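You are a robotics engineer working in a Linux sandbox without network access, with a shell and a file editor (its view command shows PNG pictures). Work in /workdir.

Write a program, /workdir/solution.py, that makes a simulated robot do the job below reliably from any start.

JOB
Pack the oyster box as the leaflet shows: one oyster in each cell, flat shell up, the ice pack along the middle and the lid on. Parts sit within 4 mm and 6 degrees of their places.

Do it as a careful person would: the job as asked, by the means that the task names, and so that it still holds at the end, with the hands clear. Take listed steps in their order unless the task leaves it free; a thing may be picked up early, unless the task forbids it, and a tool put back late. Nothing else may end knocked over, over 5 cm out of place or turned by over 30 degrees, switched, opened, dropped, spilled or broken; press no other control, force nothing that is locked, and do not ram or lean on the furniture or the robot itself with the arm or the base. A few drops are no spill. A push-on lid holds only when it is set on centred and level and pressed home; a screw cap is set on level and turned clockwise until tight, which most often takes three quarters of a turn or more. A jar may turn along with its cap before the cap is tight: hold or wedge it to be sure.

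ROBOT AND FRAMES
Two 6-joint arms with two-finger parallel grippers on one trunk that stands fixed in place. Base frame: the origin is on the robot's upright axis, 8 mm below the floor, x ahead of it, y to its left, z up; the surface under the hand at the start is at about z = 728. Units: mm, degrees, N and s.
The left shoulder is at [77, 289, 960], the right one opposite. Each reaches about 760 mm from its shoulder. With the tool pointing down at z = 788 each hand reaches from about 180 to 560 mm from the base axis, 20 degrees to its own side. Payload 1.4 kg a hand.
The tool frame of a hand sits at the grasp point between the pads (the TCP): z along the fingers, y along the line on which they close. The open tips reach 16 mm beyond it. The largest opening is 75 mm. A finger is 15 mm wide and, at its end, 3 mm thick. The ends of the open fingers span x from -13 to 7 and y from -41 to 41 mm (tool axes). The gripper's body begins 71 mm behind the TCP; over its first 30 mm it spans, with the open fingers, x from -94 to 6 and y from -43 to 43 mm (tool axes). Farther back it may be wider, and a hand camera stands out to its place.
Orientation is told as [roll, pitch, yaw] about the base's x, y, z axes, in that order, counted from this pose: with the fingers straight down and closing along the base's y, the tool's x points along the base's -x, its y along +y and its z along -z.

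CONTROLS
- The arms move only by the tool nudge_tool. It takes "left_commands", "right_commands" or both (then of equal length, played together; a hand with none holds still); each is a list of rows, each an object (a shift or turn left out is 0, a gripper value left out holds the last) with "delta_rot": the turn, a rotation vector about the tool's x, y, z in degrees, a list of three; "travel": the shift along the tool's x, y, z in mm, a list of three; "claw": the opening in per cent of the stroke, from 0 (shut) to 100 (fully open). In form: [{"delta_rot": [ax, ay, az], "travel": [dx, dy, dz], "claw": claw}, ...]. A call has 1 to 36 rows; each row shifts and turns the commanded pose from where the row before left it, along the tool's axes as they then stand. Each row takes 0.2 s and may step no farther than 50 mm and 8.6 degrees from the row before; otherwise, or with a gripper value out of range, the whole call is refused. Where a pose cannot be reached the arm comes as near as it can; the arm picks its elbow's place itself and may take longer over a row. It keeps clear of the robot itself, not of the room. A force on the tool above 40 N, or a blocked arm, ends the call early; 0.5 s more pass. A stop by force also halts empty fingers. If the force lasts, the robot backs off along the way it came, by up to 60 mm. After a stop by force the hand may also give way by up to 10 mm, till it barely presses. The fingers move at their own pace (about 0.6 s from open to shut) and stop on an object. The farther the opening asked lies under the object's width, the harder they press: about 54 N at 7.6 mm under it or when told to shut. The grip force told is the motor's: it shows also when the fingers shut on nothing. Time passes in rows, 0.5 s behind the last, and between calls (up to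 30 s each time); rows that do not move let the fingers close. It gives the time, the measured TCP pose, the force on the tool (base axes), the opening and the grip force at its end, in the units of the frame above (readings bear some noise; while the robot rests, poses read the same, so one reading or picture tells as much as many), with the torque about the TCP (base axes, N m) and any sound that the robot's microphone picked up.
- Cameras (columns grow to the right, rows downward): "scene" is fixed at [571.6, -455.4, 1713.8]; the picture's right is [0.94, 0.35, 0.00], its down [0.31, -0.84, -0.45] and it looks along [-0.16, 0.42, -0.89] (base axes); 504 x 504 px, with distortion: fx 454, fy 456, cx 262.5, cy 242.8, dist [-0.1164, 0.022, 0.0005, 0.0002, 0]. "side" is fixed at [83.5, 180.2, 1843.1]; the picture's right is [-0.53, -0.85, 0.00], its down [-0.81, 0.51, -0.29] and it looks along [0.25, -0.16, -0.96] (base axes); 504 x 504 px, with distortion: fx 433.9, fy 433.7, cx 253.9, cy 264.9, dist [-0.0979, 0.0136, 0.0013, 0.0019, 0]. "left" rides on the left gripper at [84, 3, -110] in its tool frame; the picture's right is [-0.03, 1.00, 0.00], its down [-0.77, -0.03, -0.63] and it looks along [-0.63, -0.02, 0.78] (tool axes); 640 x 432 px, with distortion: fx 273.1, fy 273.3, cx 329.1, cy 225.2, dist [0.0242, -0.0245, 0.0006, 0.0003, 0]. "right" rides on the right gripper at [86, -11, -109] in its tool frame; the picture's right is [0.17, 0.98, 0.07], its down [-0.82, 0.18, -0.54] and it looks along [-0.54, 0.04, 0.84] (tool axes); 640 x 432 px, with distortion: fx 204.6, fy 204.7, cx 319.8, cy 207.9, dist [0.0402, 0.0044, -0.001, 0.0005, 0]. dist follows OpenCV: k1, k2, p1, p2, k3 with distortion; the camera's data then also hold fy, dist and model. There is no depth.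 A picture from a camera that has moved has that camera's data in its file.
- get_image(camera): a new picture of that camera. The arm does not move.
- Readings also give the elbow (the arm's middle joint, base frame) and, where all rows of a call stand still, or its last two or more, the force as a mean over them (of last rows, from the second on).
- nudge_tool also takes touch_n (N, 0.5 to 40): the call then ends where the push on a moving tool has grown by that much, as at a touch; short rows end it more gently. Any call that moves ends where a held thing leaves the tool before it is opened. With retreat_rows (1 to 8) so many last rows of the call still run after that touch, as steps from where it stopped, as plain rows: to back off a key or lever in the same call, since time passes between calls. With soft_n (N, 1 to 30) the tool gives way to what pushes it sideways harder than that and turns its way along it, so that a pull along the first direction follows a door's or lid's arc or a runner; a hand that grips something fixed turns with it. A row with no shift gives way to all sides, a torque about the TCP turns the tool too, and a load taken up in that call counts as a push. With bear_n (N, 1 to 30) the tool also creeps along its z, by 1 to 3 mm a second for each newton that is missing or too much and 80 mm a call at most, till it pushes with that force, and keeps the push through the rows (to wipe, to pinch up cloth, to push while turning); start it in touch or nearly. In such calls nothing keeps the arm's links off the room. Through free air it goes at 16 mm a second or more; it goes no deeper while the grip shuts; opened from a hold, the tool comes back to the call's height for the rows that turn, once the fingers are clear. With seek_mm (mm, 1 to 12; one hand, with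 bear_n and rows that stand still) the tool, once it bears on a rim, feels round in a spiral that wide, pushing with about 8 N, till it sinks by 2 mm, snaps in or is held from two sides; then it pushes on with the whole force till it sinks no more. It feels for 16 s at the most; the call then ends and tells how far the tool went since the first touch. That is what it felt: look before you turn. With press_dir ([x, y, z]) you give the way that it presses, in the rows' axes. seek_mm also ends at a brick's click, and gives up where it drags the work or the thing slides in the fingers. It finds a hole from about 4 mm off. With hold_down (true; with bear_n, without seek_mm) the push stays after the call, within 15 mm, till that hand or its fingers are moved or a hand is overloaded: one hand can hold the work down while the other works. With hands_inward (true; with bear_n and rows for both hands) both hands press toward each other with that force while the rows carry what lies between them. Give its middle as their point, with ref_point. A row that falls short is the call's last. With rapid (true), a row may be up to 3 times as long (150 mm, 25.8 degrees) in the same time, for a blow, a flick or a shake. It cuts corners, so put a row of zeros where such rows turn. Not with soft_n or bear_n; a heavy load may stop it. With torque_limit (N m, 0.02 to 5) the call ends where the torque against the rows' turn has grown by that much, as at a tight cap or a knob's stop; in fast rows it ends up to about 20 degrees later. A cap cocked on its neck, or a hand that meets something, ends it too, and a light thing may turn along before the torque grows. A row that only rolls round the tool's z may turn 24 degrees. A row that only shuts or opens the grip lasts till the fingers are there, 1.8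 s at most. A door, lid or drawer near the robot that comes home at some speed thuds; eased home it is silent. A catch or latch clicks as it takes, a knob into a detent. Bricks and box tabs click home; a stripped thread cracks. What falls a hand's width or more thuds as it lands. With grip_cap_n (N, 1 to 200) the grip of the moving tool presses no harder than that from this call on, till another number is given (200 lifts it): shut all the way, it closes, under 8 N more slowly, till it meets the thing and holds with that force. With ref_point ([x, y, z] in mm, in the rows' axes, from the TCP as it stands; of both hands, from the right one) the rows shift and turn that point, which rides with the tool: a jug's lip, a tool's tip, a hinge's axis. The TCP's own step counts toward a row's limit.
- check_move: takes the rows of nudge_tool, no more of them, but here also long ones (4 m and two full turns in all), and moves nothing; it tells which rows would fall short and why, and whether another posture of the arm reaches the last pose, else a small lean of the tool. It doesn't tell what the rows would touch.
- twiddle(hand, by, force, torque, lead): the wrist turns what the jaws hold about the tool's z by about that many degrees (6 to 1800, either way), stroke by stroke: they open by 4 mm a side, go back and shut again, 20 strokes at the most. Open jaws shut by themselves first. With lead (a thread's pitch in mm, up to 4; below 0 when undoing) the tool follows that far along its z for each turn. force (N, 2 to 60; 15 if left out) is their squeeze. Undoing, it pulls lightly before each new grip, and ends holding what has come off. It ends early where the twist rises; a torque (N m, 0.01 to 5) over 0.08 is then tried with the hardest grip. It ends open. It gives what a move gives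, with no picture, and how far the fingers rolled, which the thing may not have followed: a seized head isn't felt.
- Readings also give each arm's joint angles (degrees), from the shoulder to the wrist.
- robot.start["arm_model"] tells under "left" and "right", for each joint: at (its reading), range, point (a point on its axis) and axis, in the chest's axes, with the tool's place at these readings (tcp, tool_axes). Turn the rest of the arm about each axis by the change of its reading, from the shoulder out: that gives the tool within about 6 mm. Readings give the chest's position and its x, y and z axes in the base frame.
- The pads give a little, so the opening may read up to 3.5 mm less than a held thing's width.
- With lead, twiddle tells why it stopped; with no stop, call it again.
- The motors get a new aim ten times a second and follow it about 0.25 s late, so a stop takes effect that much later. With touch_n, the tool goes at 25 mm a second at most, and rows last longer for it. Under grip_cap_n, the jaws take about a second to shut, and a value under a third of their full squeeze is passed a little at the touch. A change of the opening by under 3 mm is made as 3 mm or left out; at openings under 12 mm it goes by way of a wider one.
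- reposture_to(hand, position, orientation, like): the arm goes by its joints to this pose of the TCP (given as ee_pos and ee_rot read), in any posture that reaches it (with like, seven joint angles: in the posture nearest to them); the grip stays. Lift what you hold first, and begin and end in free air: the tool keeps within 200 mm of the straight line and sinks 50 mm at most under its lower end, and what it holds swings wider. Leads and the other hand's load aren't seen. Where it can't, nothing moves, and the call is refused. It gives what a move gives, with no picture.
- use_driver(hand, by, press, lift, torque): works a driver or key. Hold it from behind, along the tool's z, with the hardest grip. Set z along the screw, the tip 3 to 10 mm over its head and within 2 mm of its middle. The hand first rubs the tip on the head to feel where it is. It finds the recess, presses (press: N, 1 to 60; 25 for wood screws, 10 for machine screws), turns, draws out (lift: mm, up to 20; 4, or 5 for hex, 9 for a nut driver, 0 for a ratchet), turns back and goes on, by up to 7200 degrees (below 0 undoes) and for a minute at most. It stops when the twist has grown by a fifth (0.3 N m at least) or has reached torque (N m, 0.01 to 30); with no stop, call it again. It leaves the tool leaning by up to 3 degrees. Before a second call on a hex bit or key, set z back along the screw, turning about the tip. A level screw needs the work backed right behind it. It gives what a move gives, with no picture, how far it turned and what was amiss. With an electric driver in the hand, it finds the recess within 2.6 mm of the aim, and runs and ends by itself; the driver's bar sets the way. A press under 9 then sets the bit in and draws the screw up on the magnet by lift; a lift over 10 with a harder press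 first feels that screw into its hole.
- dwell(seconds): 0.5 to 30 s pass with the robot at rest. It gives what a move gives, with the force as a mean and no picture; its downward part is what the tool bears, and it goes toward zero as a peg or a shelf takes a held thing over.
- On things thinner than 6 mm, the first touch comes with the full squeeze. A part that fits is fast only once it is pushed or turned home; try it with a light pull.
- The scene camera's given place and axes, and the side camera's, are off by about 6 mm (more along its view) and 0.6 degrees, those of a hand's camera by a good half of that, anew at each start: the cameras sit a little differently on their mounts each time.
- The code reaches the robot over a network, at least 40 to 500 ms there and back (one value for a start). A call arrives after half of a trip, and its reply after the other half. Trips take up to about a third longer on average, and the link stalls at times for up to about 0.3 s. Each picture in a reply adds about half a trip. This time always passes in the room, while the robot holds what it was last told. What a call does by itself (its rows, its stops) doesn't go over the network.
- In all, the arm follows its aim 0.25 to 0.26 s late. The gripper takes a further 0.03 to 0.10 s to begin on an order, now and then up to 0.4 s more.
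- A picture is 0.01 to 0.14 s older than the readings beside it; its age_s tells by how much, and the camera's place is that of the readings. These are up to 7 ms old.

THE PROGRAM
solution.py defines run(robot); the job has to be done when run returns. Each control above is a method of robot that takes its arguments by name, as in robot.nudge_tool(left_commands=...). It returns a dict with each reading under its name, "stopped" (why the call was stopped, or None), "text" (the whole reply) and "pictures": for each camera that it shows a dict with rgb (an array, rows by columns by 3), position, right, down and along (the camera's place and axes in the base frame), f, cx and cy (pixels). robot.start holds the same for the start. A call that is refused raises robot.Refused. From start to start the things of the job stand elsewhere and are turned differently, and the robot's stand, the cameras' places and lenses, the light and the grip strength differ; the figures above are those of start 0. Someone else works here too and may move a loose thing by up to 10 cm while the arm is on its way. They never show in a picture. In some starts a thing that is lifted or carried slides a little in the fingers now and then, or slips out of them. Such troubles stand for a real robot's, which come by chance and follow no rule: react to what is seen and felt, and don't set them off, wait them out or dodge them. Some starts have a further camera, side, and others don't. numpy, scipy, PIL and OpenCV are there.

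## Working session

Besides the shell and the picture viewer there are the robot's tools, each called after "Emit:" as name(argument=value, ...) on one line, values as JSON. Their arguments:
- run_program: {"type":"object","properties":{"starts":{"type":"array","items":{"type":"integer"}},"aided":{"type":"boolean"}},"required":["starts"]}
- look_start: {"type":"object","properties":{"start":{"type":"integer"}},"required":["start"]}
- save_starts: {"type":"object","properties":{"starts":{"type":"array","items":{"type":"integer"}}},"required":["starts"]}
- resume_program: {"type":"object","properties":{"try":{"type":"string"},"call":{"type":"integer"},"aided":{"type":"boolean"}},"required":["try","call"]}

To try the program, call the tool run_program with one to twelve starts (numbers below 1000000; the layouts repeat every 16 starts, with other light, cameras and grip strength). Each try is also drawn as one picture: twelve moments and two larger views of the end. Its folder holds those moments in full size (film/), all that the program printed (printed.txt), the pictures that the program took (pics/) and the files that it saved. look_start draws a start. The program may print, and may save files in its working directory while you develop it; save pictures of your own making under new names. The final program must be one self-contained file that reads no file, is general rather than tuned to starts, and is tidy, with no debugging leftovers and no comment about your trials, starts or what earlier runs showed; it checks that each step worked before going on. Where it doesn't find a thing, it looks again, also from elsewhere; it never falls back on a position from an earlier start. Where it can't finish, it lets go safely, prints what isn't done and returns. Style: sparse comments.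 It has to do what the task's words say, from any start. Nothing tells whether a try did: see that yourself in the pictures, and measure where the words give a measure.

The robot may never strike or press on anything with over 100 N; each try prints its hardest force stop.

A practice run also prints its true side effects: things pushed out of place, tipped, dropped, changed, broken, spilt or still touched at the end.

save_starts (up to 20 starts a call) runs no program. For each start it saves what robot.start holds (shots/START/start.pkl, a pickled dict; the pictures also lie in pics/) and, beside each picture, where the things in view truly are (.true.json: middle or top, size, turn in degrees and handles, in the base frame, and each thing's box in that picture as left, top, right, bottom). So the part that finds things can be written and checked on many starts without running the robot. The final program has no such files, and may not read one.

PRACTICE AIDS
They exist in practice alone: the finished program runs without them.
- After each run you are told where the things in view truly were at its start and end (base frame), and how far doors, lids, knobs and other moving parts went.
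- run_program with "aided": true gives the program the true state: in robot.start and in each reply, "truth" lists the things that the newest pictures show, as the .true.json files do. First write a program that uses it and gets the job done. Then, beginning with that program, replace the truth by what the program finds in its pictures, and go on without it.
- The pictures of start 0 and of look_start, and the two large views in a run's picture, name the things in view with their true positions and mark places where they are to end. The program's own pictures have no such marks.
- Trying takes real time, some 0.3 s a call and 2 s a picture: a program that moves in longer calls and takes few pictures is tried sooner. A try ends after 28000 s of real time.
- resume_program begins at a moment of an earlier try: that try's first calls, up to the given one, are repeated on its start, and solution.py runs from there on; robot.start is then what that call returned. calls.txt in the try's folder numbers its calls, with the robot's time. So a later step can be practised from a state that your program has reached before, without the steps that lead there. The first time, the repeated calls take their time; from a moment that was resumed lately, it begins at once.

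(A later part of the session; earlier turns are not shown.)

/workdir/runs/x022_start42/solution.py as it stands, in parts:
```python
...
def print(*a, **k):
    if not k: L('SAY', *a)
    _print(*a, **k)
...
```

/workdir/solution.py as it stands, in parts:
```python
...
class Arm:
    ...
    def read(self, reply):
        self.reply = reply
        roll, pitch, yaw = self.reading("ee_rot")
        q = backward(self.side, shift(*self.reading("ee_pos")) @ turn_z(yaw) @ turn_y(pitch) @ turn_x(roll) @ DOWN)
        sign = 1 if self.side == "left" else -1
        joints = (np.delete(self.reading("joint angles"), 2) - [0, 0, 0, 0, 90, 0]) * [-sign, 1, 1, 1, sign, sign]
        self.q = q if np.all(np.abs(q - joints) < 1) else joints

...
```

View /workdir/v/a.png

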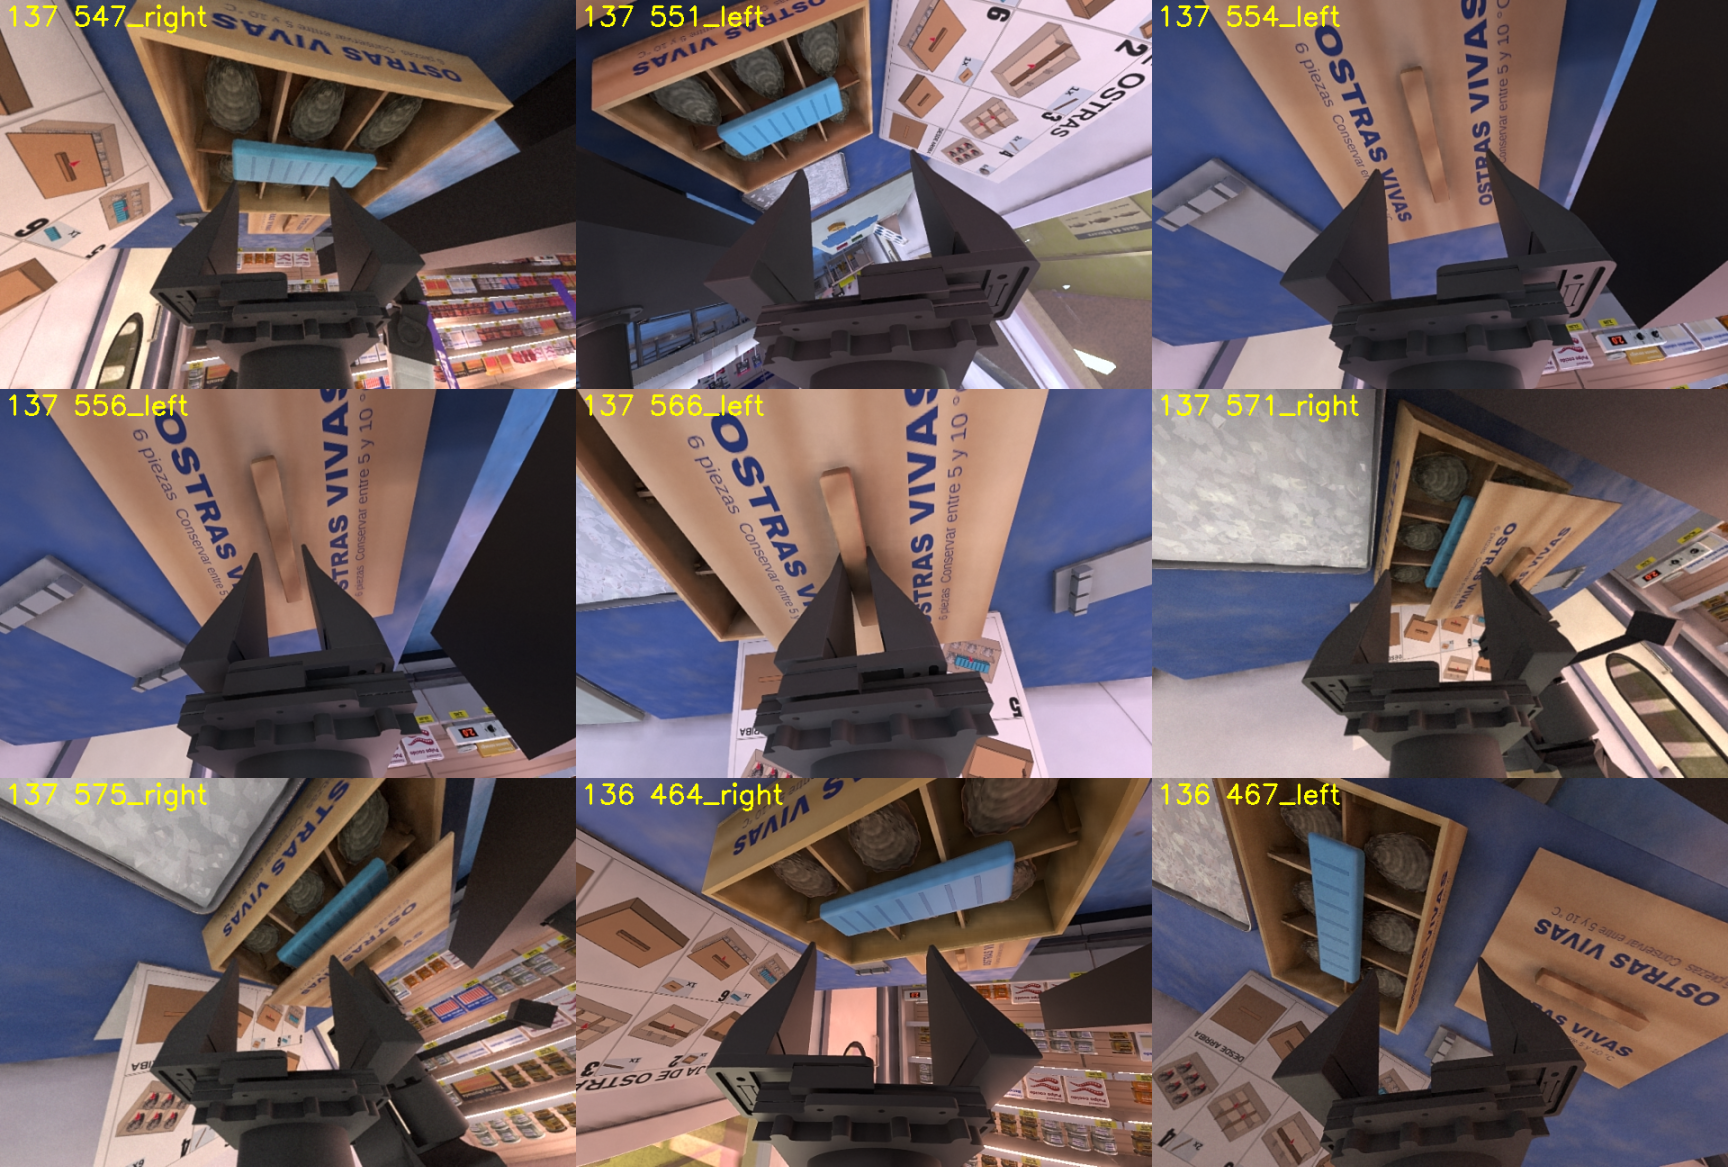

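```bash
cd /workdir; python3 - <<'E'
import ast,re,collections
src=open('solution.py').read();t=ast.parse(src)
words=collections.Counter(re.findall(r'[A-Za-z_]\w*',src))
for n in ast.walk(t):
    if isinstance(n,(ast.FunctionDef,ast.ClassDef)) and words[n.name]<2: print('unused def',n.name)
    if isinstance(n,(ast.Import,ast.ImportFrom)):
        for a in n.names:
            if words[a.asname or a.name]<2: print('unused import',a.name)
    if isinstance(n,ast.FunctionDef):
        loads={m.id for m in ast.walk(n) if isinstance(m,ast.Name) and isinstance(m.ctx,ast.Load)}
        for a in n.args.args:
            if a.arg not in loads and a.arg!='self': print('unused arg',n.name,a.arg)
        for m in ast.walk(n):
            if isinstance(m,ast.Name) and isinstance(m.ctx,ast.Store) and m.id not in loads and m.id!='_': print('unused local',n.name,m.id)
for n in t.body:
    if isinstance(n,ast.Assign):
        for m in ast.walk(n):
            if isinstance(m,ast.Name) and isinstance(m.ctx,ast.Store) and words[m.id]<2: print('unused const',m.id)
st={m.attr for m in ast.walk(t) if isinstance(m,ast.Attribute) and isinstance(m.ctx,ast.Store)}
ld={m.attr for m in ast.walk(t) if isinstance(m,ast.Attribute) and isinstance(m.ctx,ast.Load)}
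print('attrs',st-ld, 'maxlen',max(map(len,src.splitlines())))
E
grep -n '#' solution.py; grep -n '"""' solution.py | cut -c1-170
```

```text
attrs {'pieces'} maxlen 127
28:# ---------------------------------------------------------------- geometry
160:# ---------------------------------------------------------------- arm kinematics
215:# Rows: joint zero errors, give per N m, error at the shoulder, error at the tool.
241:# ---------------------------------------------------------------- shapes of the robot and of the things
412:# ---------------------------------------------------------------- pictures
503:# ---------------------------------------------------------------- fitting shapes to edges
730:# ---------------------------------------------------------------- calibrating the arms from their own pictures
860:# ---------------------------------------------------------------- finding things
1153:# ---------------------------------------------------------------- moving an arm
1371:# ---------------------------------------------------------------- planning
1373:# Where the pads may take a thing and how high, its width there, the way that they close, how far the hand may lean,
1374:# and the weight in N that it then bears.
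1386:# An oyster that lies too near a wall is taken by its narrow end.
1760:# ---------------------------------------------------------------- the job
1762:# Poses of the left hand (place, roll, pitch, yaw) for the first look around; the right hand's are their counterparts.
1772:# The leaflet's steps: what goes in, where, how high, and the sets of turns to choose from.
1860:    # Looking
1978:    # Moving
2230:    # Packing
1:"""Packs the oyster box: long divider, short dividers, six oysters, ice pack, lid.
4:"""
25:    """A step did not work out; the things have to be looked at afresh."""
77:    """Distance and angle between two poses."""
83:    """Poses on the straight way from a (left out) to b, in steps of at most this size."""
102:    """Corners of a box; each side is given as a span or as a half length."""
111:    """A solid made of convex pieces, with sample points along its edges."""
143:        """Lower bound of the distance to the solid; negative inside."""
173:    """Frames of the upper arm, forearm, wrist and tool."""
185:    """Joint angles for one tool pose or an array of them; NaN where it is too far away."""
202:    """Degrees to the nearest joint limit; negative where the arm cannot go."""
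224:    """The error at the shoulder, in the base frame. Only part of it shows where the elbow is nearly straight."""
235:    """Where the links really are when the motors read q and trail their aim by lag."""
273:    """The fingers and all that is between them."""
313:    """The pose of an overturned oyster in the frame of one that lies properly."""
365:        """Roughly the distance between two solids; negative where they overlap."""
380:    """A thing on the table. Its origin is the middle of its underside, and x runs along its length."""
425:    """Bilinear values of an image at (column, row) positions of any shape."""
442:    """A picture with its camera."""
468:        """Unit directions in the camera's own axes."""
475:        """Leaves out the pixels that these solids cover."""
493:        """How many mm of a level surface one pixel spans there."""
498:        """How far each point's picture moves along its normal per mm of the point."""
510:    """How well colours suit a kind of thing, from 0 to 1."""
529:    """The edge points of a part that a view can see."""
553:        """Finds the strongest colour steps across each edge point, up to this many mm away."""
575:        """Pixels along the normals per unit of a twist in this frame."""
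580:        """By how many pixels the true outline may miss that of the shape."""
595:    """The twist in a frame that puts the most edge points on colour steps, given a prior around guess."""
616:    """The share of the parts' visible outline that lies on colour steps, and that outline's length in points."""
624:    """Moves the part and its riders onto their edges; spread is the doubt about its pose, in its own axes."""
638:    """Corrects the view's camera pose so that parts of known pose lie on their edges."""
649:    """The growth rings on the oysters' flat shells. They tell a pose even where the outline is too dark to see."""
670:        """The fine changes of brightness over the top, for each of these poses."""
680:        """The pose nearby at which the rings agree best with the view, and how well, up to 1."""
697:    """Whether two parts of the same shape cover the same pixels."""
703:    """Like align, but by the part's pattern if that is known and shows; such a fit counts for more."""
715:    """Normal equations for a twist of each view and for a twist and a growth in per cent of each part."""
733:    """The gains that make the ice white and give the blue table its usual brightness."""
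743:    """Finds where the camera really sits, from the outline of the open fingers, and evens out its colours."""
756:    """For each feature found in two views: their numbers and the ray to it in each."""
784:    """Normal equations for the twists of the views that make matched rays meet."""
802:    """Weighs errors by how far they move the hand in the middle of its reach, where the readings are nearly right."""
810:    """Adjusts the arms' errors until their pictures agree with each other and with the things' shapes."""
826:        """Twists of the views per unit of each arm's errors and of each view's own wobble."""
835:        """One round; the parts stand level on the table, whose height and scale are adjusted too."""
866:    """Whether the points lie, seen from above, this far within the hull of the corners."""
872:    """Points round the hull of the corners as seen from above, for each of these poses."""
880:    """A grid over a piece of the table."""
890:        """How well each point at this height looks like the kind from all sides; NaN where it is not seen."""
902:        """Poses, as high and as tilted as the part's own, at which its footprint suits the colours best."""
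928:    """A twin of the part, fitted from this pose on, and its fit."""
935:    """Like fit_twin, with a second, wider try in case the first one took the wrong edges."""
945:    """Tries the part at each pose; gives the twin that fits best, and its fit."""
959:    """The merit of a fit, less a price for what the twin overlaps. The pan may have been pushed unnoticed."""
968:    """The doubt about the pose of a thing that stands about level."""
973:    """What is known of the things."""
1001:        """The things that stand in the box or in the block."""
1007:        """The height of the level surface beneath each point."""
1013:        """The pose in which the part comes to rest on whatever lies beneath it there."""
1030:        """Looks for a part around where it was last; gives the twin that fits best, and its fit."""
1043:        """Looks for a part that lies in this attitude, flat or propped on something."""
1070:        """The lid also tells the table's height and the size of the things."""
1096:        """The three dividers and their block. The long one may stand beside the block."""
1137:        """The pan is the patch of ice around these points."""
1160:    """One arm: its readings, the aim that its motors were last given, and its calibration."""
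1194:        """What the motors would read here if they pulled against nothing but gravity."""
1205:        """The angles at which the hand truly has these poses."""
1212:        """The pose raised, and leaning outward as far as the arm needs to reach it."""
1222:        """Upper arm, forearm, wrist, hand, camera and what the hand holds."""
1230:        """Makes the aim known again by setting it to where the arm stands."""
1257:        """How far the aim has to run ahead of joints that turn this way (-1 to 1) against their friction."""
1262:        """Takes the joints through these angles."""
1278:        """Shares out a miss in free air between the joints' friction and a drift of the aim."""
1287:        """Moves through these joint angles, easing in and out."""
1302:        """How the hand shifts and turns, in the base's axes, per degree of each joint."""
1308:        """Moves the hand in a straight line. The wrist stands in for turns too small for the heavy joints."""
1319:        """Repeats a move until the hand is there, asking for a little less each time."""
1335:        """The aim at which the hand, if it is held at these angles, pushes with this force."""
1350:        """Opens the fingers from a hold, short of wedging them between two walls; tells whether there was room."""
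1395:    """The hand's poses in the thing's frame as it takes it and as it then holds it, and what each costs."""
1412:    """Like all_grasps, but grasps like those that have just failed cost more."""
1424:    """The robot keeps its hands well off its trunk, and goes by its readings in that."""
1430:    """The least distance between the arm, with its load, and anything else."""
1439:    """How far a pose is from the nearest goal, as a share of what the job allows."""
1444:    """What a view would tell of a part's pose, in units of 2 mm and one degree."""
1468:        """How far a thing has to be lifted from there to be free."""
1473:        """How far above its hold on a part the open hand is clear of everything."""
1479:        """The hand's pose at which the part that it has just gripped is well clear."""
1485:        """The slight tilt of the held part at which the fingers have most room, and that room."""
1496:        """Waypoints on a free way to these joint angles."""
1513:            """A load is best carried well above the box's rim, since it may slide in the fingers."""
1529:        """The arm and the joint angles whose picture would add most to the known views of these parts."""
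1547:        """Joint angles at which the camera faces the point, the nearest first."""
1558:        """The finger gap that leaves as much room to the part as to its neighbours."""
1566:        """Poses on the ice or on the table at which a thing may be put down to be taken anew."""
1579:        """For each pose of a part, each arm and each grasp: how near the joints come to their limits."""
1586:        """The least cost of giving each part a slot, and the pairs, the easiest first. A slot is a list of poses."""
1599:        """The stations at which an oyster, stood on one end and let go, tips onto its cupped shell."""
1608:        """The arm and the two poses of its hand between which the fingertips roll an oyster off its side."""
1626:        """The next carry that brings the part toward one of the goals, if there is one."""
1642:        """The least cost of going by these stations, and the first leg of that way."""
1654:        """The cost of the best grasp of the part at each pose, whatever is in the way."""
1660:        """Straight ways on which the part can slide over the table: four poses on each, and what each costs."""
1683:        """A short slide of the box that brings its cells well within reach and clear of the trunk, if one is needed."""
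1694:        """The slides that bring a part nearer: of its block if it stands in one, and of the lid if that is in the way."""
1723:    """Poses of a part, with the cost of each arm's grasps there. Collisions are checked only when it matters."""
1732:        """Whether this cost was final already; if not, it is now."""
1744:    """The least cost of a plan of one or two carries, and the entry that it uses at each of its stations."""
1781:    """The pose from which the open fingers come straight down round a thing."""
1786:    """Like fit_twin, for a held part that may have swung in the fingers, or slid up to this reach."""
1799:    """A held part on its way to a place, which is given in the frame of the anchor."""
1834:        """The hand's pose that holds the part so far off its place."""
1842:        """Lowers the part, swaying it in x, y and yaw, so that it finds its way in."""
1880:        """Calibrates the arms and finds all things."""
1926:        """Corrects the pose of a standing part from these views. A divider's block may have gone along with it."""
1940:        """Finds the box or the block as it stands to the first view's camera, and fits the other views to it."""
1954:        """Finds the held part and its place, as they stand to the hand."""
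1968:        """Looks at a part, and for it if it is no longer there; tells whether it was found."""
1999:        """Takes it that what the hand held lies beneath it now."""
2081:        """Dips one end of a divider into the box and leans it on the wall, so that the other end clears the rim."""
2112:        """Lets a divider that stands in its slots settle, and takes it anew."""
2126:        """Lowers a part into a shallow seat."""
2161:        """Whether the part, as it now sits in the fingers, can be brought into its place."""
2203:        """Measures how a part lies after it has been let go."""
2236:        """Does the next carry toward these slots, or the slides that it needs; tells whether it did any."""
2280:        """Slides the block or the box back if it has come far from its place."""
2303:        """Gets the hands clear and sees how things stand."""
2317:        """Repeats a step until it has nothing more to do, taking stock whenever it went wrong."""
2334:        """Like persist, for a step without which the packing can go on."""
2352:        """Takes a held part back to where it came from or, failing that, lowers it until it rests on something."""
```

```bash
cd /workdir; grep -n "pieces" solution.py; awk 'length>120' solution.py | wc -l; sed -n 1,290p src/08_plan.py
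```

```text
111:    """A solid made of convex pieces, with sample points along its edges."""
113:    def __init__(self, pieces, spacing=4.0):
115:        for piece in pieces:
128:        self.planes, self.pieces, self.corners = np.array(self.planes), corners, np.vstack(corners)
132:        if len(pieces) > 1:
243:def mirrored(pieces, *axes):
245:        pieces = pieces + [piece * np.where(np.arange(3) == axis, -1, 1) for piece in pieces]
246:    return pieces
257:def finger_pieces(gap, spare=0.0):
266:    return Shape(finger_pieces(gap, 6) + [
274:    pieces = finger_pieces(gap)
275:    return Shape([np.vstack(pair) for pair in zip(pieces[:3], pieces[3:])], 6)
294:def box_pieces():
321:def oyster_pieces():
329:    "fingers": finger_pieces(STROKE),
330:    "box": box_pieces(),
336:    "oyster": oyster_pieces(),
343:def pan_pieces(x, y):
1149:        pan.shape = Shape(pan_pieces(length / 2 + 7, width / 2 + 7), 8)
14


# ---------------------------------------------------------------- planning

# Where the pads may take a thing and how high, its width there, the way that they close, how far the hand may lean,
# and the weight in N that it then bears.
Grip = namedtuple("Grip", "places height width yaw pitch roll weight")
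GRIPS = {
    "long divider": Grip([(x, 0) for x in (0, -14, 14, -66, 66)], 28, 4, 0, 30, 8, 0),
    "short divider": Grip([(x, 0) for x in (-22, 22, -55, 55)], 28, 4, 0, 30, 8, 0),
    "oyster": Grip([(-8, 0)], 21.8, 51.5, 0, 40, 12, 0.55),
    "overturned oyster": Grip([(-8, 0)], 8.6, 51.5, 0, 45, 4, 0.55),
    "ice pack": Grip([(x, 0) for x in (0, -22, 22, -73, 73)], 11.5, 54, 0, 45, 12, 1.3),
    "lid": Grip([(x, 0) for x in (0, -15, 15)], 22.5, 15.4, 0, 30, 12, 0.8),
    "block": Grip([(x, y) for x in (-75, 75) for y in (-47, 47)], 18, 16, 90, 40, 0, 0),
    "box": Grip([(x, y) for x in (0, -41, 41, -83, 83) for y in (-105, 105)], 59, 6, 0, 30, 0, 0),
}
# An oyster that lies too near a wall is taken by its narrow end.
OYSTER_END, OYSTER_END_WIDTH = (29, 0), 36
PAD, TIP = (-2, 0, 7.5), [(5, 0, 14.8), (-6.7, 0, 13.4)]
Leg = namedtuple("Leg", "part arm taking holding goal strain")
STRETCHED = (-25, 48, 30, 55, -30, -105), (25, 62, 33, 80, 30, 105)


@lru_cache(None)
def all_grasps(kind, scale, by_end=False):
    """The hand's poses in the thing's frame as it takes it and as it then holds it, and what each costs."""
    grip, taking, holding, costs = GRIPS[kind], [], [], []
    places = [OYSTER_END] if by_end else grip.places
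    for (x, y), yaw, pitch, roll in itertools.product(places, (0, 180), range(-grip.pitch, grip.pitch + 1, 5),
                                                      range(-grip.roll, grip.roll + 1, 4)):
        hand = turn_z(grip.yaw + yaw) @ turn_y(pitch) @ DOWN @ inverse(shift(*PAD))
        higher = {"ice pack": 0.22, "oyster": -0.15, "overturned oyster": 0.45}.get(kind, 0) * abs(roll)
        place = shift(x * scale, y * scale, grip.height * scale + higher - apply(hand, TIP)[:, 2].min() - 7.3)
        if kind == "overturned oyster":
            place = inverse(on_flat_shell(scale)) @ place
        taking.append(place @ turn_x(roll) @ hand)
        holding.append(taking[-1] if "oyster" in kind or kind == "ice pack" else place @ hand)
        costs.append((pitch / 20) ** 2 + (roll / 6) ** 2 + (x / 40) ** 2)
    return np.array(taking), np.array(holding), np.array(costs)


def grasps(part):
    """Like all_grasps, but grasps like those that have just failed cost more."""
    taking, holding, costs = all_grasps(part.aspect, part.scale, part.by_end)
    for failed in part.failed_grasps:
        costs = costs + [1.5 * (max(difference(pose, failed)) < 9) for pose in taking]
    return taking, holding, costs


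def grip_width(part):
    return (OYSTER_END_WIDTH if part.by_end else GRIPS[part.kind].width) * part.scale


def room_to_trunk(arm, q, enough):
    """The robot keeps its hands well off its trunk, and goes by its readings in that."""
    pose = forward(arm.side, q)
    return min(Solid(shape, pose).clearance(TRUNK, enough + 14) for shape in (hand_shape(STROKE), arm.camera_shape)) - 14


def room(arm, q, scene, gap=None, enough=15.0):
    """The least distance between the arm, with its load, and anything else."""
    least = room_to_trunk(arm, q, enough)
    for k, (solid, margin) in enumerate(zip(arm.solids(q, gap), (10, 10, 10, 0, 3, 0))):
        for other in scene + [TRUNK] * (k > 1):
            least = min(least, solid.clearance(other, enough + margin + other.berth) - margin - other.berth)
    return least


def misfit(pose, goals):
    """How far a pose is from the nearest goal, as a share of what the job allows."""
    return min(np.max(np.divide(difference(pose, goal), (4, 6))) for goal in goals)


def information(view, part, scene):
    """What a view would tell of a part's pose, in units of 2 mm and one degree."""
    edges = Edges(view, part, scene)
    jacobian = edges.jacobian(part.pose) * (2, 2, 2, 1, 1, 1)
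    return 0.05 * jacobian.T * edges.length @ jacobian


class Planner:
    def __init__(self, arms, table):
        self.arms, self.table, self.random = arms, table, np.random.default_rng(0)

    def other(self, arm):
        return self.arms[arm is self.arms[0]]

    def things(self, *ignored):
        return self.table.without(*ignored) + [Solid(TOP_SHAPE, shift(z=self.table.height))]

    def obstacles(self, arm):
        other_arm = [Solid(solid.shape, solid.pose, 15) for solid in self.other(arm).solids()]
        return self.things(*[each.load for each in self.arms]) + other_arm

    def in_box(self, poses):
        return covers(self.table.the("box").corners, poses[..., :3, 3])

    def rise(self, poses):
        """How far a thing has to be lifted from there to be free."""
        over_rim = self.table.height + RIM * self.table.scale + 14 - poses[..., 2, 3] + OYSTER_TOP * overturned(poses)
        return np.maximum(30, self.in_box(poses) * over_rim)

    def headroom(self, part, hand):
        """How far above its hold on a part the open hand is clear of everything."""
        tops = [other.corners[:, 2].max() for other in self.table.parts
                if other.kind != "leaflet" and covers(other.corners, hand[:3, 3], -65)]
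        return max(self.rise(part.pose) + 12, max(tops, default=0) + 25 - hand[2, 3])

    def lift(self, arm):
        """The hand's pose at which the part that it has just gripped is well clear."""
        hand = arm.load.pose @ inverse(arm.held)
        poses = [arm.above(hand, self.rise(arm.load.pose) + more) for more in (0, 10, 20, 30)]
        return next((pose for pose in poses if room(arm, arm.solve(pose), self.obstacles(arm)) > 14), poses[-1])

    def lean(self, arm, goal):
        """The slight tilt of the held part at which the fingers have most room, and that room."""
        choices = []
        for roll, pitch in itertools.product(range(-4, 5, 2), range(-6, 7, 3)):
            lean = turn_x(roll) @ turn_y(pitch)
            hand = Solid(hand_shape(round(arm.gap + 6)), goal @ lean @ inverse(arm.held))
            space = min(hand.clearance(other, 3) for other in self.things(arm.load))
            reach = min(joint_room(arm.solve(hand.pose)), 4)
            choices.append((space + reach - 0.25 * np.hypot(roll, pitch), lean, space))
        return max(choices, key=lambda choice: choice[0])[1:]

    def route(self, arm, goal, gap=None):
        """Waypoints on a free way to these joint angles."""
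        scene, start = self.obstacles(arm), arm.angles
        at_ends = min(room(arm, start, scene), room(arm, goal, scene, gap))

        @lru_cache(None)
        def space(*q):
            return room(arm, np.array(q), scene, gap, 20)

        def free(a, b, wanted):
            margin = min(wanted, max(at_ends, min(space(*a), space(*b)))) - 3
            path = np.linspace(a, b, int(np.max(np.abs(b - a) / (2, 2, 3, 5, 5, 10))) + 2)
            return all(space(*q) > margin for q in path[1:])

        def lifted(q, angle):
            return [np.clip(q + (0, -angle, 0, angle, 0, 0), JOINT_LOW, JOINT_HIGH)] * (angle > 0)

        def effort(q, angle):
            """A load is best carried well above the box's rim, since it may slide in the fingers."""
            lowest = arm.solids([q, *lifted(q, angle)][-1])[-1].corners[:, 2].min() if arm.load else np.inf
            return angle + 2 * max(0, self.table.height + RIM + 55 - lowest)

        lifts = sorted(itertools.product((0, 6, 14, 26), repeat=2), key=lambda pair: sum(map(effort, (start, goal), pair)))
        drawn_in = np.r_[(start[0] + goal[0]) / 2, 0, 100, 75, (start[4:] + goal[4:]) / 2]
        outward = [arm.solve(shift(x, 0, z) @ arm.pose) for x, z in ((30, 0), (70, 0), (70, 20), (120, 0), (120, 30))]
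        ways_out = [[]] + [[q] for q in outward if joint_room(q) > 0]
        for wanted, clear, middle, (first, last) in itertools.product(
                (20, 12, min(at_ends, 7)), ways_out, ([], [drawn_in], [arm.home]), lifts):
            waypoints = clear + lifted([start, *clear][-1], first) + middle + lifted(goal, last) + [goal]
            if all(free(a, b, wanted) for a, b in zip([start] + waypoints, waypoints)):
                return waypoints
        raise Trouble(f"there is no free way for the {arm.side} arm")

    def viewpoint(self, arms, parts, known=(), keep_clear=(), stretched=False):
        """The arm and the joint angles whose picture would add most to the known views of these parts."""
        choices = []
        for arm in arms:
            scene = self.obstacles(arm) + [Solid(solid.shape, solid.pose, 15) for solid in keep_clear]
            screens = self.table.parts + self.other(arm).solids()[:5] + [TRUNK]
            before = [np.eye(6) + sum(information(view, part, screens) for view in known) for part in parts]
            postures = self.random.uniform(*STRETCHED, (400, 6)) if stretched else self.postures_facing(arm, parts[0].middle)
            for q in itertools.islice((q for q in postures if room(arm, q, scene, enough=30) > 28), 50):
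                view = copy(arm.lens)
                view.pose = arm.pose_at(q) @ arm.mount
                gain = sum(np.linalg.slogdet(old + information(view, part, screens))[1] - np.linalg.slogdet(old)[1]
                           for old, part in zip(before, parts))
                choices.append((gain / len(parts) - np.abs(q - arm.q).max() / 200, arm, q))
        if not choices:
            raise Trouble(f"no hand can look at the {parts[0].kind}")
        return max(choices, key=lambda choice: choice[0])[1:]

    def postures_facing(self, arm, point, count=3000):
        """Joint angles at which the camera faces the point, the nearest first."""
        poses = np.tile(np.eye(4), (count, 1, 1))
        angles = self.random.uniform(-1, 1, (count, 3)) * (180, 35, 35)
        poses[:, :3, :3] = Rotation.from_euler("zyx", angles, degrees=True).as_matrix() @ DOWN[:3, :3]
        rays = unit(self.random.uniform((-0.45, -0.4, 1), (0.45, -0.05, 1), (count, 3)))
        sights = apply(arm.mount, rays * np.linspace(190, 550, count)[:, None])
        poses[:, :3, 3] = point - np.einsum("nij,nj->ni", poses[:, :3, :3], sights)
        q = arm.solve(poses)
        return q[(joint_room(q) > 2) & (poses[:, 2, 3] > self.table.height + 100)]

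    def opening(self, arm, part, pose):
        """The finger gap that leaves as much room to the part as to its neighbours."""
        width, q, scene = grip_width(part), arm.solve(pose), self.things(part)[:-1]
        if joint_room(q) < 0:
            raise Trouble(f"the {arm.side} arm does not reach there")
        gaps = np.minimum(width + np.arange(4, 25, 2), STROKE)
        return max(gaps, key=lambda gap: min((gap - width) / 2, round(room(arm, q, scene, gap)) + 2))

    def relay_spots(self, part):
        """Poses on the ice or on the table at which a thing may be put down to be taken anew."""
        grid = Area((200, -300), (640, 300), 20).grid.reshape(-1, 2)
        spots = np.array([shift(x, y, self.table.height) for x, y in grid[covers(self.table.surely_top, grid, 30)]])
        spots = (spots[:, None] @ [turn_z(yaw) for yaw in range(0, 360, 20)]).reshape(-1, 4, 4)
        for other in self.table.without(part):
            near = np.flatnonzero(covers(other.corners, spots[:, :3, 3], -part.shape.radius - 10))
            points = outlines(part.shape.corners, spots[near])
            on_ice = covers(other.corners, points, 10).all(1) & (other.kind == "pan")
            spots[near[on_ice], 2, 3] += ICE_LEVEL
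            spots = np.delete(spots, near[covers(other.corners, points, -10).any(1) & ~on_ice], 0)
        return spots[self.random.permutation(len(spots))[:1200]]

    def reach_costs(self, part, poses, hands):
        """For each pose of a part, each arm and each grasp: how near the joints come to their limits."""
        low = poses[:, None] @ hands
        high = raised(low, 55 if "divider" in part.kind and self.in_box(poses).all() else 35)
        spare = np.stack([np.minimum(joint_room(arm.solve(low)), joint_room(arm.solve(high))) for arm in self.arms], 1)
        return np.where(spare > 3, 12 / np.maximum(spare, 3), np.inf)

    def assignment(self, parts, slots):
        """The least cost of giving each part a slot, and the pairs, the easiest first. A slot is a list of poses."""
        taking, holding, costs = all_grasps(parts[0].kind, self.table.scale)
        starts = self.reach_costs(parts[0], np.array([part.pose for part in parts]), taking) + costs
        goals = self.table.the("box").pose @ slots
        ends = np.array([self.reach_costs(parts[0], poses, holding).min(0) for poses in goals])
        totals = np.minimum((starts[:, None] + ends).min((2, 3)), 8 + np.minimum((ends + costs).min((1, 2)), 50))
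        in_the_way = np.array([self.in_box(part.pose) for part in parts])
        totals += (0.1 * np.minimum(starts.min((1, 2)), 50) - 100 * in_the_way)[:, None]
        totals -= 100 * np.array([[misfit(part.pose, poses) < 5 for poses in goals] for part in parts])
        pairs = sorted(zip(*linear_sum_assignment(totals)), key=lambda pair: totals[pair])
        return sum(totals[pair] for pair in pairs), [(parts[i], slots[j]) for i, j in pairs]

    def upending(self, oyster, hands):
        """The stations at which an oyster, stood on one end and let go, tips onto its cupped shell."""
        stands = [shift(42 * end * oyster.scale) @ turn_y(tilt * end) @ shift(*-oyster.scale * np.r_[42 * end, 0, OYSTER_RIM])
                  for end in (1, -1) for tilt in (75, 84)]
        poses = (self.relay_spots(oyster)[:400, None] @ stands).reshape(-1, 4, 4)
        slant = np.arccos(-poses[:, 2, :3] @ hands[:, :3, 2].T) / DEG
        costs = np.where(slant < 61, (slant / 30) ** 2 - 12 * poses[:, 2, 2, None], np.inf)
        return Stations(self, oyster, poses, hands, costs[:, None])

    def stroke(self, oyster):
        """The arm and the two poses of its hand between which the fingertips roll an oyster off its side."""
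        facing = np.arctan2(-oyster.pose[0, 2], oyster.pose[1, 2]) / DEG
        frame = shift(*oyster.middle[:2], self.table.floor(oyster.middle) + 17) @ turn_z(facing)
        taking, _, costs = all_grasps(oyster.kind, oyster.scale)
        ends = frame @ [shift(8, 21), shift(8, -14)]
        leg = self.choose([Stations(self, oyster, [pose], taking, costs, gap=4) for pose in ends])[1]
        if leg is None:
            raise Trouble("no hand can roll the oyster off its side")
        return leg.arm, ends @ leg.taking

    def any_carry(self, pairs, by_end=False):
        for part, slot in pairs:
            part.by_end = by_end
            if leg := self.carry(part, self.table.the("box").pose @ slot):
                return leg
        return None

    def carry(self, part, goals):
        """The next carry that brings the part toward one of the goals, if there is one."""
        taking, holding, costs = grasps(part)
        if part.kind == "ice pack":
            costs = np.where(np.abs(holding[:, 0, 3]) < 36, costs, np.inf)
        start = Stations(self, part, [part.pose], taking, costs)
        end = self.upending(part, holding) if overturned(part.pose) else Stations(self, part, goals, holding)
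        total, leg = self.choose([start, end])
        if total > 10 and part.kind in ("oyster", "ice pack") and len(spots := self.relay_spots(part)):
            detour = 6 + 3 * (part.kind == "oyster") * (spots[:, 2, 3, None, None] < self.table.height + 1)
            if overturned(part.pose):
                spots = spots @ on_flat_shell(part.scale)
            relay = Stations(self, part, spots, holding, detour), Stations(self, part, spots, taking, costs)
            total, leg = min((total, leg), self.choose([start, *relay, end]), key=lambda choice: choice[0])
        return leg

    def choose(self, plan):
        """The least cost of going by these stations, and the first leg of that way."""
        while all(stations.costs.size for stations in plan):
            total, picks = cheapest(plan)
            if total == np.inf:
                break
            if all([stations.checked(index) for stations, index in picks]):
                (start, first), (end, (place, arm, grasp)) = picks[:2]
                return total, Leg(start.part, self.arms[arm], start.hands[grasp], end.hands[grasp], end.poses[place],
                                  start.costs[first])
        return np.inf, None

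    def ease(self, part, poses):
        """The cost of the best grasp of the part at each pose, whatever is in the way."""
        taking, _, costs = grasps(part)
        easy = costs < 3.5
        return Stations(self, part, poses, taking[easy], costs[easy]).costs.min((1, 2))
```

```bash
cd /workdir; cat src/07_arm.py; grep -v "^ " runs/051_start106/printed.txt | cut -c1-200 | grep -n -i -E "trying|grip|giving" | tail -60
```

```text
# ---------------------------------------------------------------- moving an arm

FRICTION = np.array([0.5, 0.15, 0.9, 0.75, 0.72, 0.62])
LEAST_TURN = np.array([0.35, 0.22, 0.55, 0, 0, 0])


class Arm:
    """One arm: its readings, the aim that its motors were last given, and its calibration."""

    def __init__(self, robot, side):
        self.robot, self.side = robot, side
        self.errors, self.friction, self.gains = ERROR_MEAN.astype(float), FRICTION, np.eye(3)
        self.home = np.array([35.0 if side == "left" else -35.0, 10, 90, 70, 0, 0])
        self.q = self.reply = self.load = self.held = None
        self.read(robot.start)
        self.aim = self.q
        self.lens = View(robot.start["pictures"][side])
        self.stated_mount = self.mount = inverse(forward(side, self.q)) @ self.lens.pose
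        self.camera_shape = camera_shape(self.mount[:3, 3])

    def read(self, reply):
        self.reply = reply
        roll, pitch, yaw = self.reading("ee_rot")
        q = backward(self.side, shift(*self.reading("ee_pos")) @ turn_z(yaw) @ turn_y(pitch) @ turn_x(roll) @ DOWN)
        sign = 1 if self.side == "left" else -1
        joints = (np.delete(self.reading("joint angles"), 2) - [0, 0, 0, 0, 90, 0]) * [-sign, 1, 1, 1, sign, sign]
        self.q = q if np.all(np.abs(q - joints) < 1) else joints

    def reading(self, name):
        return self.reply[f"{self.side}_{name}"]

    @property
    def gap(self):
        return self.reading("finger_gap")

    @property
    def lag(self):
        return self.aim - self.q

    @property
    def angles(self):
        """What the motors would read here if they pulled against nothing but gravity."""
        return self.q - self.errors[1] * MOTOR_GAIN * self.lag

    @property
    def pose(self):
        return self.pose_at(self.angles)

    def pose_at(self, q):
        return true_links(self.side, self.errors, q)[-1]

    def solve(self, poses):
        """The angles at which the hand truly has these poses."""
        poses = poses @ inverse(from_twist(self.errors[3]))
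        stated = faded(self.side, inverse(from_twist(self.errors[2])), backward(self.side, poses)) @ poses
        q = backward(self.side, stated) - self.errors[0]
        return q + self.errors[1] * gravity_torque(q)

    def above(self, pose, height):
        """The pose raised, and leaning outward as far as the arm needs to reach it."""
        place = shift(*raised(pose, height)[:3, 3])
        axis = unit(np.cross((place - SHOULDER[self.side])[:3, 3], UP))
        for lean in range(12):
            leaned = place @ from_twist([0, 0, 0, *lean * axis]) @ inverse(place) @ raised(pose, height)
            if joint_room(self.solve(leaned)) > 2:
                return leaned
        return raised(pose, height)

    def solids(self, q=None, gap=None):
        """Upper arm, forearm, wrist, hand, camera and what the hand holds."""
        links = true_links(self.side, self.errors, self.angles if q is None else q)
        hand = hand_shape(int(np.clip(round(self.gap if gap is None else gap), 0, STROKE)))
        shapes = UPPER_ARM_SHAPE, FOREARM_SHAPE, WRIST_SHAPE, hand, self.camera_shape
        load = [self.load.at(links[-1] @ self.held)] if self.load else []
        return [Solid(shape, pose) for shape, pose in zip(shapes, links + links[-1:])] + load

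    def resync(self):
        """Makes the aim known again by setting it to where the arm stands."""
        self.aim = self.q
        with suppress(self.robot.Refused):
            self.read(self.robot.reposture_to(hand=self.side, position=list(self.reading("ee_pos")),
                                              orientation=list(self.reading("ee_rot"))))

    def fine_steps(self, a, b):
        distance, angle = difference(forward(self.side, a), forward(self.side, b))
        return [b] if distance < 48 and angle < 8.4 else self.fine_steps(a, (a + b) / 2) + self.fine_steps((a + b) / 2, b)

    def send(self, path, gap=None, touching=False, **options):
        path = [q for a, b in zip([self.aim, *path], path) for q in self.fine_steps(a, b)]
        for first in range(0, len(path), 36):
            piece = path[first:first + 36]
            poses = [forward(self.side, q) for q in [self.aim] + piece]
            twists = [to_twist(inverse(a) @ b).tolist() for a, b in zip(poses, poses[1:])]
            rows = [{"travel": twist[:3], "delta_rot": twist[3:]} for twist in twists]
            if gap is not None:
                rows[0]["claw"] = float(np.clip(100 * gap / STROKE, 0, 100))
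            self.read(self.robot.nudge_tool(**{f"{self.side}_commands": rows}, **options))
            self.aim, stopped = piece[-1], self.reply["stopped"]
            if stopped or "short" in self.reply["text"]:
                self.resync()
                if stopped or not touching:
                    raise Trouble(f"the {self.side} arm was stopped: {stopped or 'it fell short'}")

    def lead(self, q, way):
        """How far the aim has to run ahead of joints that turn this way (-1 to 1) against their friction."""
        load = np.abs(gravity_torque(q)) * (0, 1, 0, 0, 0, 0)
        return way * (self.friction + 0.14 * load) - 0.03 * load

    def follow(self, path, gap=None, touching=False):
        """Takes the joints through these angles."""
        path = np.array([self.angles, *path])
        if np.min(joint_room(path[1:])) < min(0, joint_room(path[0])):
            raise Trouble(f"the {self.side} arm does not reach there")
        way, rows = np.zeros(6), []
        for before, q in zip(path, path[1:]):
            way = np.where(np.abs(q - before) > 0.08 / len(path), np.sign(q - before), way)
            rows += [before + self.lead(q, way)] * (not rows) + [q + self.lead(q, way)]
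        rows += rows[-1:] * 2 + [path[-1] + self.lead(path[-1], 0)]
        if self.load:
            rows = [q + self.stretch(q, GRIPS[self.load.kind].weight * UP) for q in rows]
        self.send(np.clip(rows, JOINT_LOW - 2, JOINT_HIGH + 2), gap, touching)
        if not touching:
            self.learn((path[-1] - self.angles) * np.abs(way), way)

    def learn(self, miss, way):
        """Shares out a miss in free air between the joints' friction and a drift of the aim."""
        sway = np.linalg.inv(self.levers(self.aim)) * np.repeat((0.75, 0.1), 3)
        drift, noise = sway @ sway.T, np.diag(np.where(way, 0.09, 1))
        weighed = np.linalg.solve(drift + noise, miss)
        weighed /= max(1, np.sqrt(miss @ weighed) / 3)
        self.aim = self.aim - drift @ weighed
        self.friction = np.clip(self.friction + 0.1 * way * (noise @ weighed), FRICTION - 0.5, FRICTION + 0.5)

    def travel(self, waypoints, step=40.0, gap=None):
        """Moves through these joint angles, easing in and out."""
        path, here = [], self.angles
        for goal in waypoints:
            count = 2
            while True:
                share = np.arange(count + 1) / count
                leg = [here + (goal - here) * s for s in share - 0.12 * np.sin(2 * np.pi * share)]
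                poses = [forward(self.side, q) for q in leg]
                if np.all(np.max([difference(a, b) for a, b in zip(poses, poses[1:])], 0) < (step, 8.2)):
                    break
                count += 1 + count // 8
            path, here = path + leg[1:], goal
        self.follow(path, gap)

    def levers(self, q):
        """How the hand shifts and turns, in the base's axes, per degree of each joint."""
        pose = self.pose_at(q)
        twists = np.array([to_twist(inverse(pose) @ self.pose_at(q + step)) * 100 for step in 0.01 * np.eye(6)])
        return block_diag(pose[:3, :3], pose[:3, :3]) @ twists.T

    def steer(self, pose, step=8.0, gap=None, touching=False):
        """Moves the hand in a straight line. The wrist stands in for turns too small for the heavy joints."""
        start, path = self.angles, self.solve(np.array(between(self.pose, pose, step, 3)))
        if np.isnan(path).any():
            raise Trouble(f"the {self.side} arm does not reach there")
        stay = np.abs(path - start).max(0) < LEAST_TURN
        levers = np.diag([1, 1, 0.4, 0.7, 0.7, 3]) @ self.levers(path[-1])
        instead = np.linalg.lstsq(levers[:, 3:], levers @ ((path[-1] - start) * stay), rcond=None)[0]
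        path[:, 3:] += np.linspace(0, instead, len(path) + 1)[1:]
        self.follow(np.where(stay, start, path), gap, touching)

    def settle(self, pose, tolerance, rounds, touching=False):
        """Repeats a move until the hand is there, asking for a little less each time."""
        for tolerance in tolerance * 1.15 ** np.arange(rounds):
            miss = np.linalg.norm([*(self.pose - pose)[:3, 3], 1.5 * yaw_of(self.pose @ inverse(pose))])
            if miss < tolerance and difference(self.pose, pose)[1] < 1.5:
                break
            self.steer(pose, 6, touching=touching)

    def expect_down_at(self, pose, tolerance):
        if (self.pose - pose)[2, 3] > tolerance:
            self.send([self.angles])
            raise Trouble(f"the {self.side} hand came down on something")

    def stretch(self, q, force):
        return force @ self.levers(q)[:3] / (1000 * DEG) * (1 / MOTOR_GAIN + self.errors[1])

    def straining(self, q, force):
        """The aim at which the hand, if it is held at these angles, pushes with this force."""
        stretch = self.stretch(q, force)
        return np.clip(q + stretch + self.lead(q, np.clip(stretch, -1, 1)), JOINT_LOW - 2, JOINT_HIGH + 2)

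    def press(self, force):
        for shares in (0.15, 0.3, 0.5, 0.7, 0.9, 1, 1, 1), (0.6, 0.3, 0, 0):
            self.send([self.straining(self.angles, share * force) for share in shares], touching=True)

    def set_gap(self, gap):
        self.send([self.aim], gap)

    def shut(self, force):
        self.send([self.aim], 0, grip_cap_n=force)

    def loosen(self, gap):
        """Opens the fingers from a hold, short of wedging them between two walls; tells whether there was room."""
        held = self.gap
        self.set_gap(gap)
        if self.gap < min(gap, STROKE - 5) - 0.8:
            gap = self.gap - 0.7
            self.set_gap(0)
            if gap < held + 1.5:
                return False
            self.set_gap(gap)
        return True

    def picture(self):
        view = View(self.robot.get_image(camera=self.side)["pictures"][self.side])
        q = backward(self.side, view.pose @ inverse(self.stated_mount))
        if np.all(np.abs(q - self.q) < 3):
            self.q = q
        view.arm, view.q, view.lag, view.pose = self, self.q, self.lag, self.pose @ self.mount
        view.rgb = cv2.transform(view.rgb, self.gains)
        return view
1:Trying again: the oyster is not in the fingers.
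2:Trying again: the oyster is not in the fingers.
3:Trying again: the left arm was stopped: stopped in row 5 (left hand): the held thing left the tool; the commanded pose is now the measured one.
4:Trying again: the oyster is not in the fingers.
5:Trying again: the oyster is not in the fingers.
6:Trying again: the left hand came down on something.
7:Trying again: no hand can bring the oyster to its place.
8:Trying again: the left hand came down on something.
9:Trying again: the left hand came down on something.
10:Trying again: no hand can bring the oyster to its place.
11:Trying again: the left arm was stopped: stopped in row 4 (left hand): the held thing left the tool; the commanded pose is now the measured one.
12:Trying again: the left arm was stopped: stopped in row 6 (left hand): the held thing left the tool; the commanded pose is now the measured one.
13:Trying again: the oyster is not in the fingers.
14:Trying again: the left arm was stopped: stopped in row 5 (left hand): the held thing left the tool; the commanded pose is now the measured one.
15:Trying again: the left arm was stopped: stopped in row 6 (left hand): the held thing left the tool; the commanded pose is now the measured one.
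16:Trying again: the left arm was stopped: stopped in row 6 (left hand): the held thing left the tool; the commanded pose is now the measured one.
17:Trying again: the left arm was stopped: stopped in row 6 (left hand): the held thing left the tool; the commanded pose is now the measured one.
18:Trying again: the left arm was stopped: stopped in row 5 (left hand): the held thing left the tool; the commanded pose is now the measured one.
```

```bash
cd /workdir; for f in src/*.py; do awk -v f=$f 'length>120{print f": "FNR": "$0}' $f; done; sed -n 108,150p solution.py; grep -l "\.pieces" dev/*.py
```

```text
src/01_base.py: 227:     outward = np.sin(shoulder + bend / 2) * (x * np.cos(heading) + y * np.sin(heading)) + np.cos(shoulder + bend / 2) * z
src/02_models.py: 93:     "long divider": [cuboid(122, 2, (0, 20)), cuboid(38.5, 2, (0, 40))] + mirrored([cuboid((43.5, 122), 2, (0, 40))], 0),
src/02_models.py: 138:         return self.clearance(other) < -4 or self.shape is other.shape and np.linalg.norm(self.middle - other.middle) < 15
src/05_calibrate.py: 119:         matrix, vector = influence.T @ matrix @ influence + np.diag(spread ** -2), influence.T @ vector - now / spread ** 2
src/06_search.py: 180:         if not part.pattern or fit.share > 1 and (covers(self.the("box").corners, twin.middle) or evidence(upright) > 0.8):
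src/06_search.py: 201:             twin, fit = best_fit(part, [self.set_down(part, pose) @ attitude for pose in poses], views, self.parts, doubt, 150)
src/07_arm.py: 88:         return [b] if distance < 48 and angle < 8.4 else self.fine_steps(a, (a + b) / 2) + self.fine_steps((a + b) / 2, b)
src/08_plan.py: 58:     return min(Solid(shape, pose).clearance(TRUNK, enough + 14) for shape in (hand_shape(STROKE), arm.camera_shape)) - 14
src/08_plan.py: 149:         lifts = sorted(itertools.product((0, 6, 14, 26), repeat=2), key=lambda pair: sum(map(effort, (start, goal), pair)))
src/08_plan.py: 167:             postures = self.random.uniform(*STRETCHED, (400, 6)) if stretched else self.postures_facing(arm, parts[0].middle)
src/08_plan.py: 232:         stands = [shift(42 * end * oyster.scale) @ turn_y(tilt * end) @ shift(*-oyster.scale * np.r_[42 * end, 0, OYSTER_RIM])
src/08_plan.py: 326:         """The slides that bring a part nearer: of its block if it stands in one, and of the lid if that is in the way."""
src/08_plan.py: 358:         self.arms, self.scene, self.gap = planner.arms, planner.things(part, *ignored), gap or round(grip_width(part) + 6)
src/09_job.py: 35:                               for pose in poses for x in range(-reach, reach + 1, 12)), key=lambda found: merit(found[1]))


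class Shape:
    """A solid made of convex pieces, with sample points along its edges."""

    def __init__(self, pieces, spacing=4.0):
        self.planes, self.starts, corners, samples = [], [], [], []
        for piece in pieces:
            hull = ConvexHull(piece)
            corners.append(hull.points[hull.vertices])
            self.starts.append(len(self.planes))
            self.planes.extend(np.unique(hull.equations.round(5), axis=0))
            for face, (simplex, neighbours) in enumerate(zip(hull.simplices, hull.neighbors)):
                for k, other in enumerate(neighbours):
                    n1, n2 = hull.equations[face, :3], hull.equations[other, :3]
                    if other < face or n1 @ n2 > 0.99999:
                        continue
                    a, b = hull.points[np.delete(simplex, k)]
                    count = max(1, round(np.linalg.norm(b - a) / spacing))
                    samples += [(a + (b - a) * (i + 0.5) / count, unit(b - a), n1, n2) for i in range(count)]
        self.planes, self.pieces, self.corners = np.array(self.planes), corners, np.vstack(corners)
        points, tangents, n1, n2 = np.array(samples).transpose(1, 0, 2)
        cosine = np.sum(n1 * n2, 1)[:, None]
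        real = np.ones(len(points), bool)
        if len(pieces) > 1:
            for a, b in ((n1, n2), (n2, n1)):
                real &= self.distance(points + 0.5 * unit(b - cosine * a) - 0.001 * a) > 0
        self.points, self.tangents, self.faces = points[real], tangents[real], (n1[real], n2[real])
        self.sharp = cosine[real, 0] < 0.6
        self.surface = np.vstack([self.corners, self.points])
        self.low, self.high = self.corners.min(0), self.corners.max(0)
        self.middle = (self.low + self.high) / 2
        self.radius = np.linalg.norm(self.corners - self.middle, axis=1).max()

    def distance(self, points):
        """Lower bound of the distance to the solid; negative inside."""
        height = points @ self.planes[:, :3].T + self.planes[:, 3]
        return np.maximum.reduceat(height, self.starts, axis=1).min(1)

    def hides(self, eye, points):
        rays = points - eye
        hidden = np.zeros(len(points), bool)
        near = np.linalg.norm(np.cross(unit(rays), self.middle - eye), axis=1) < self.radius
dev/top.py
```

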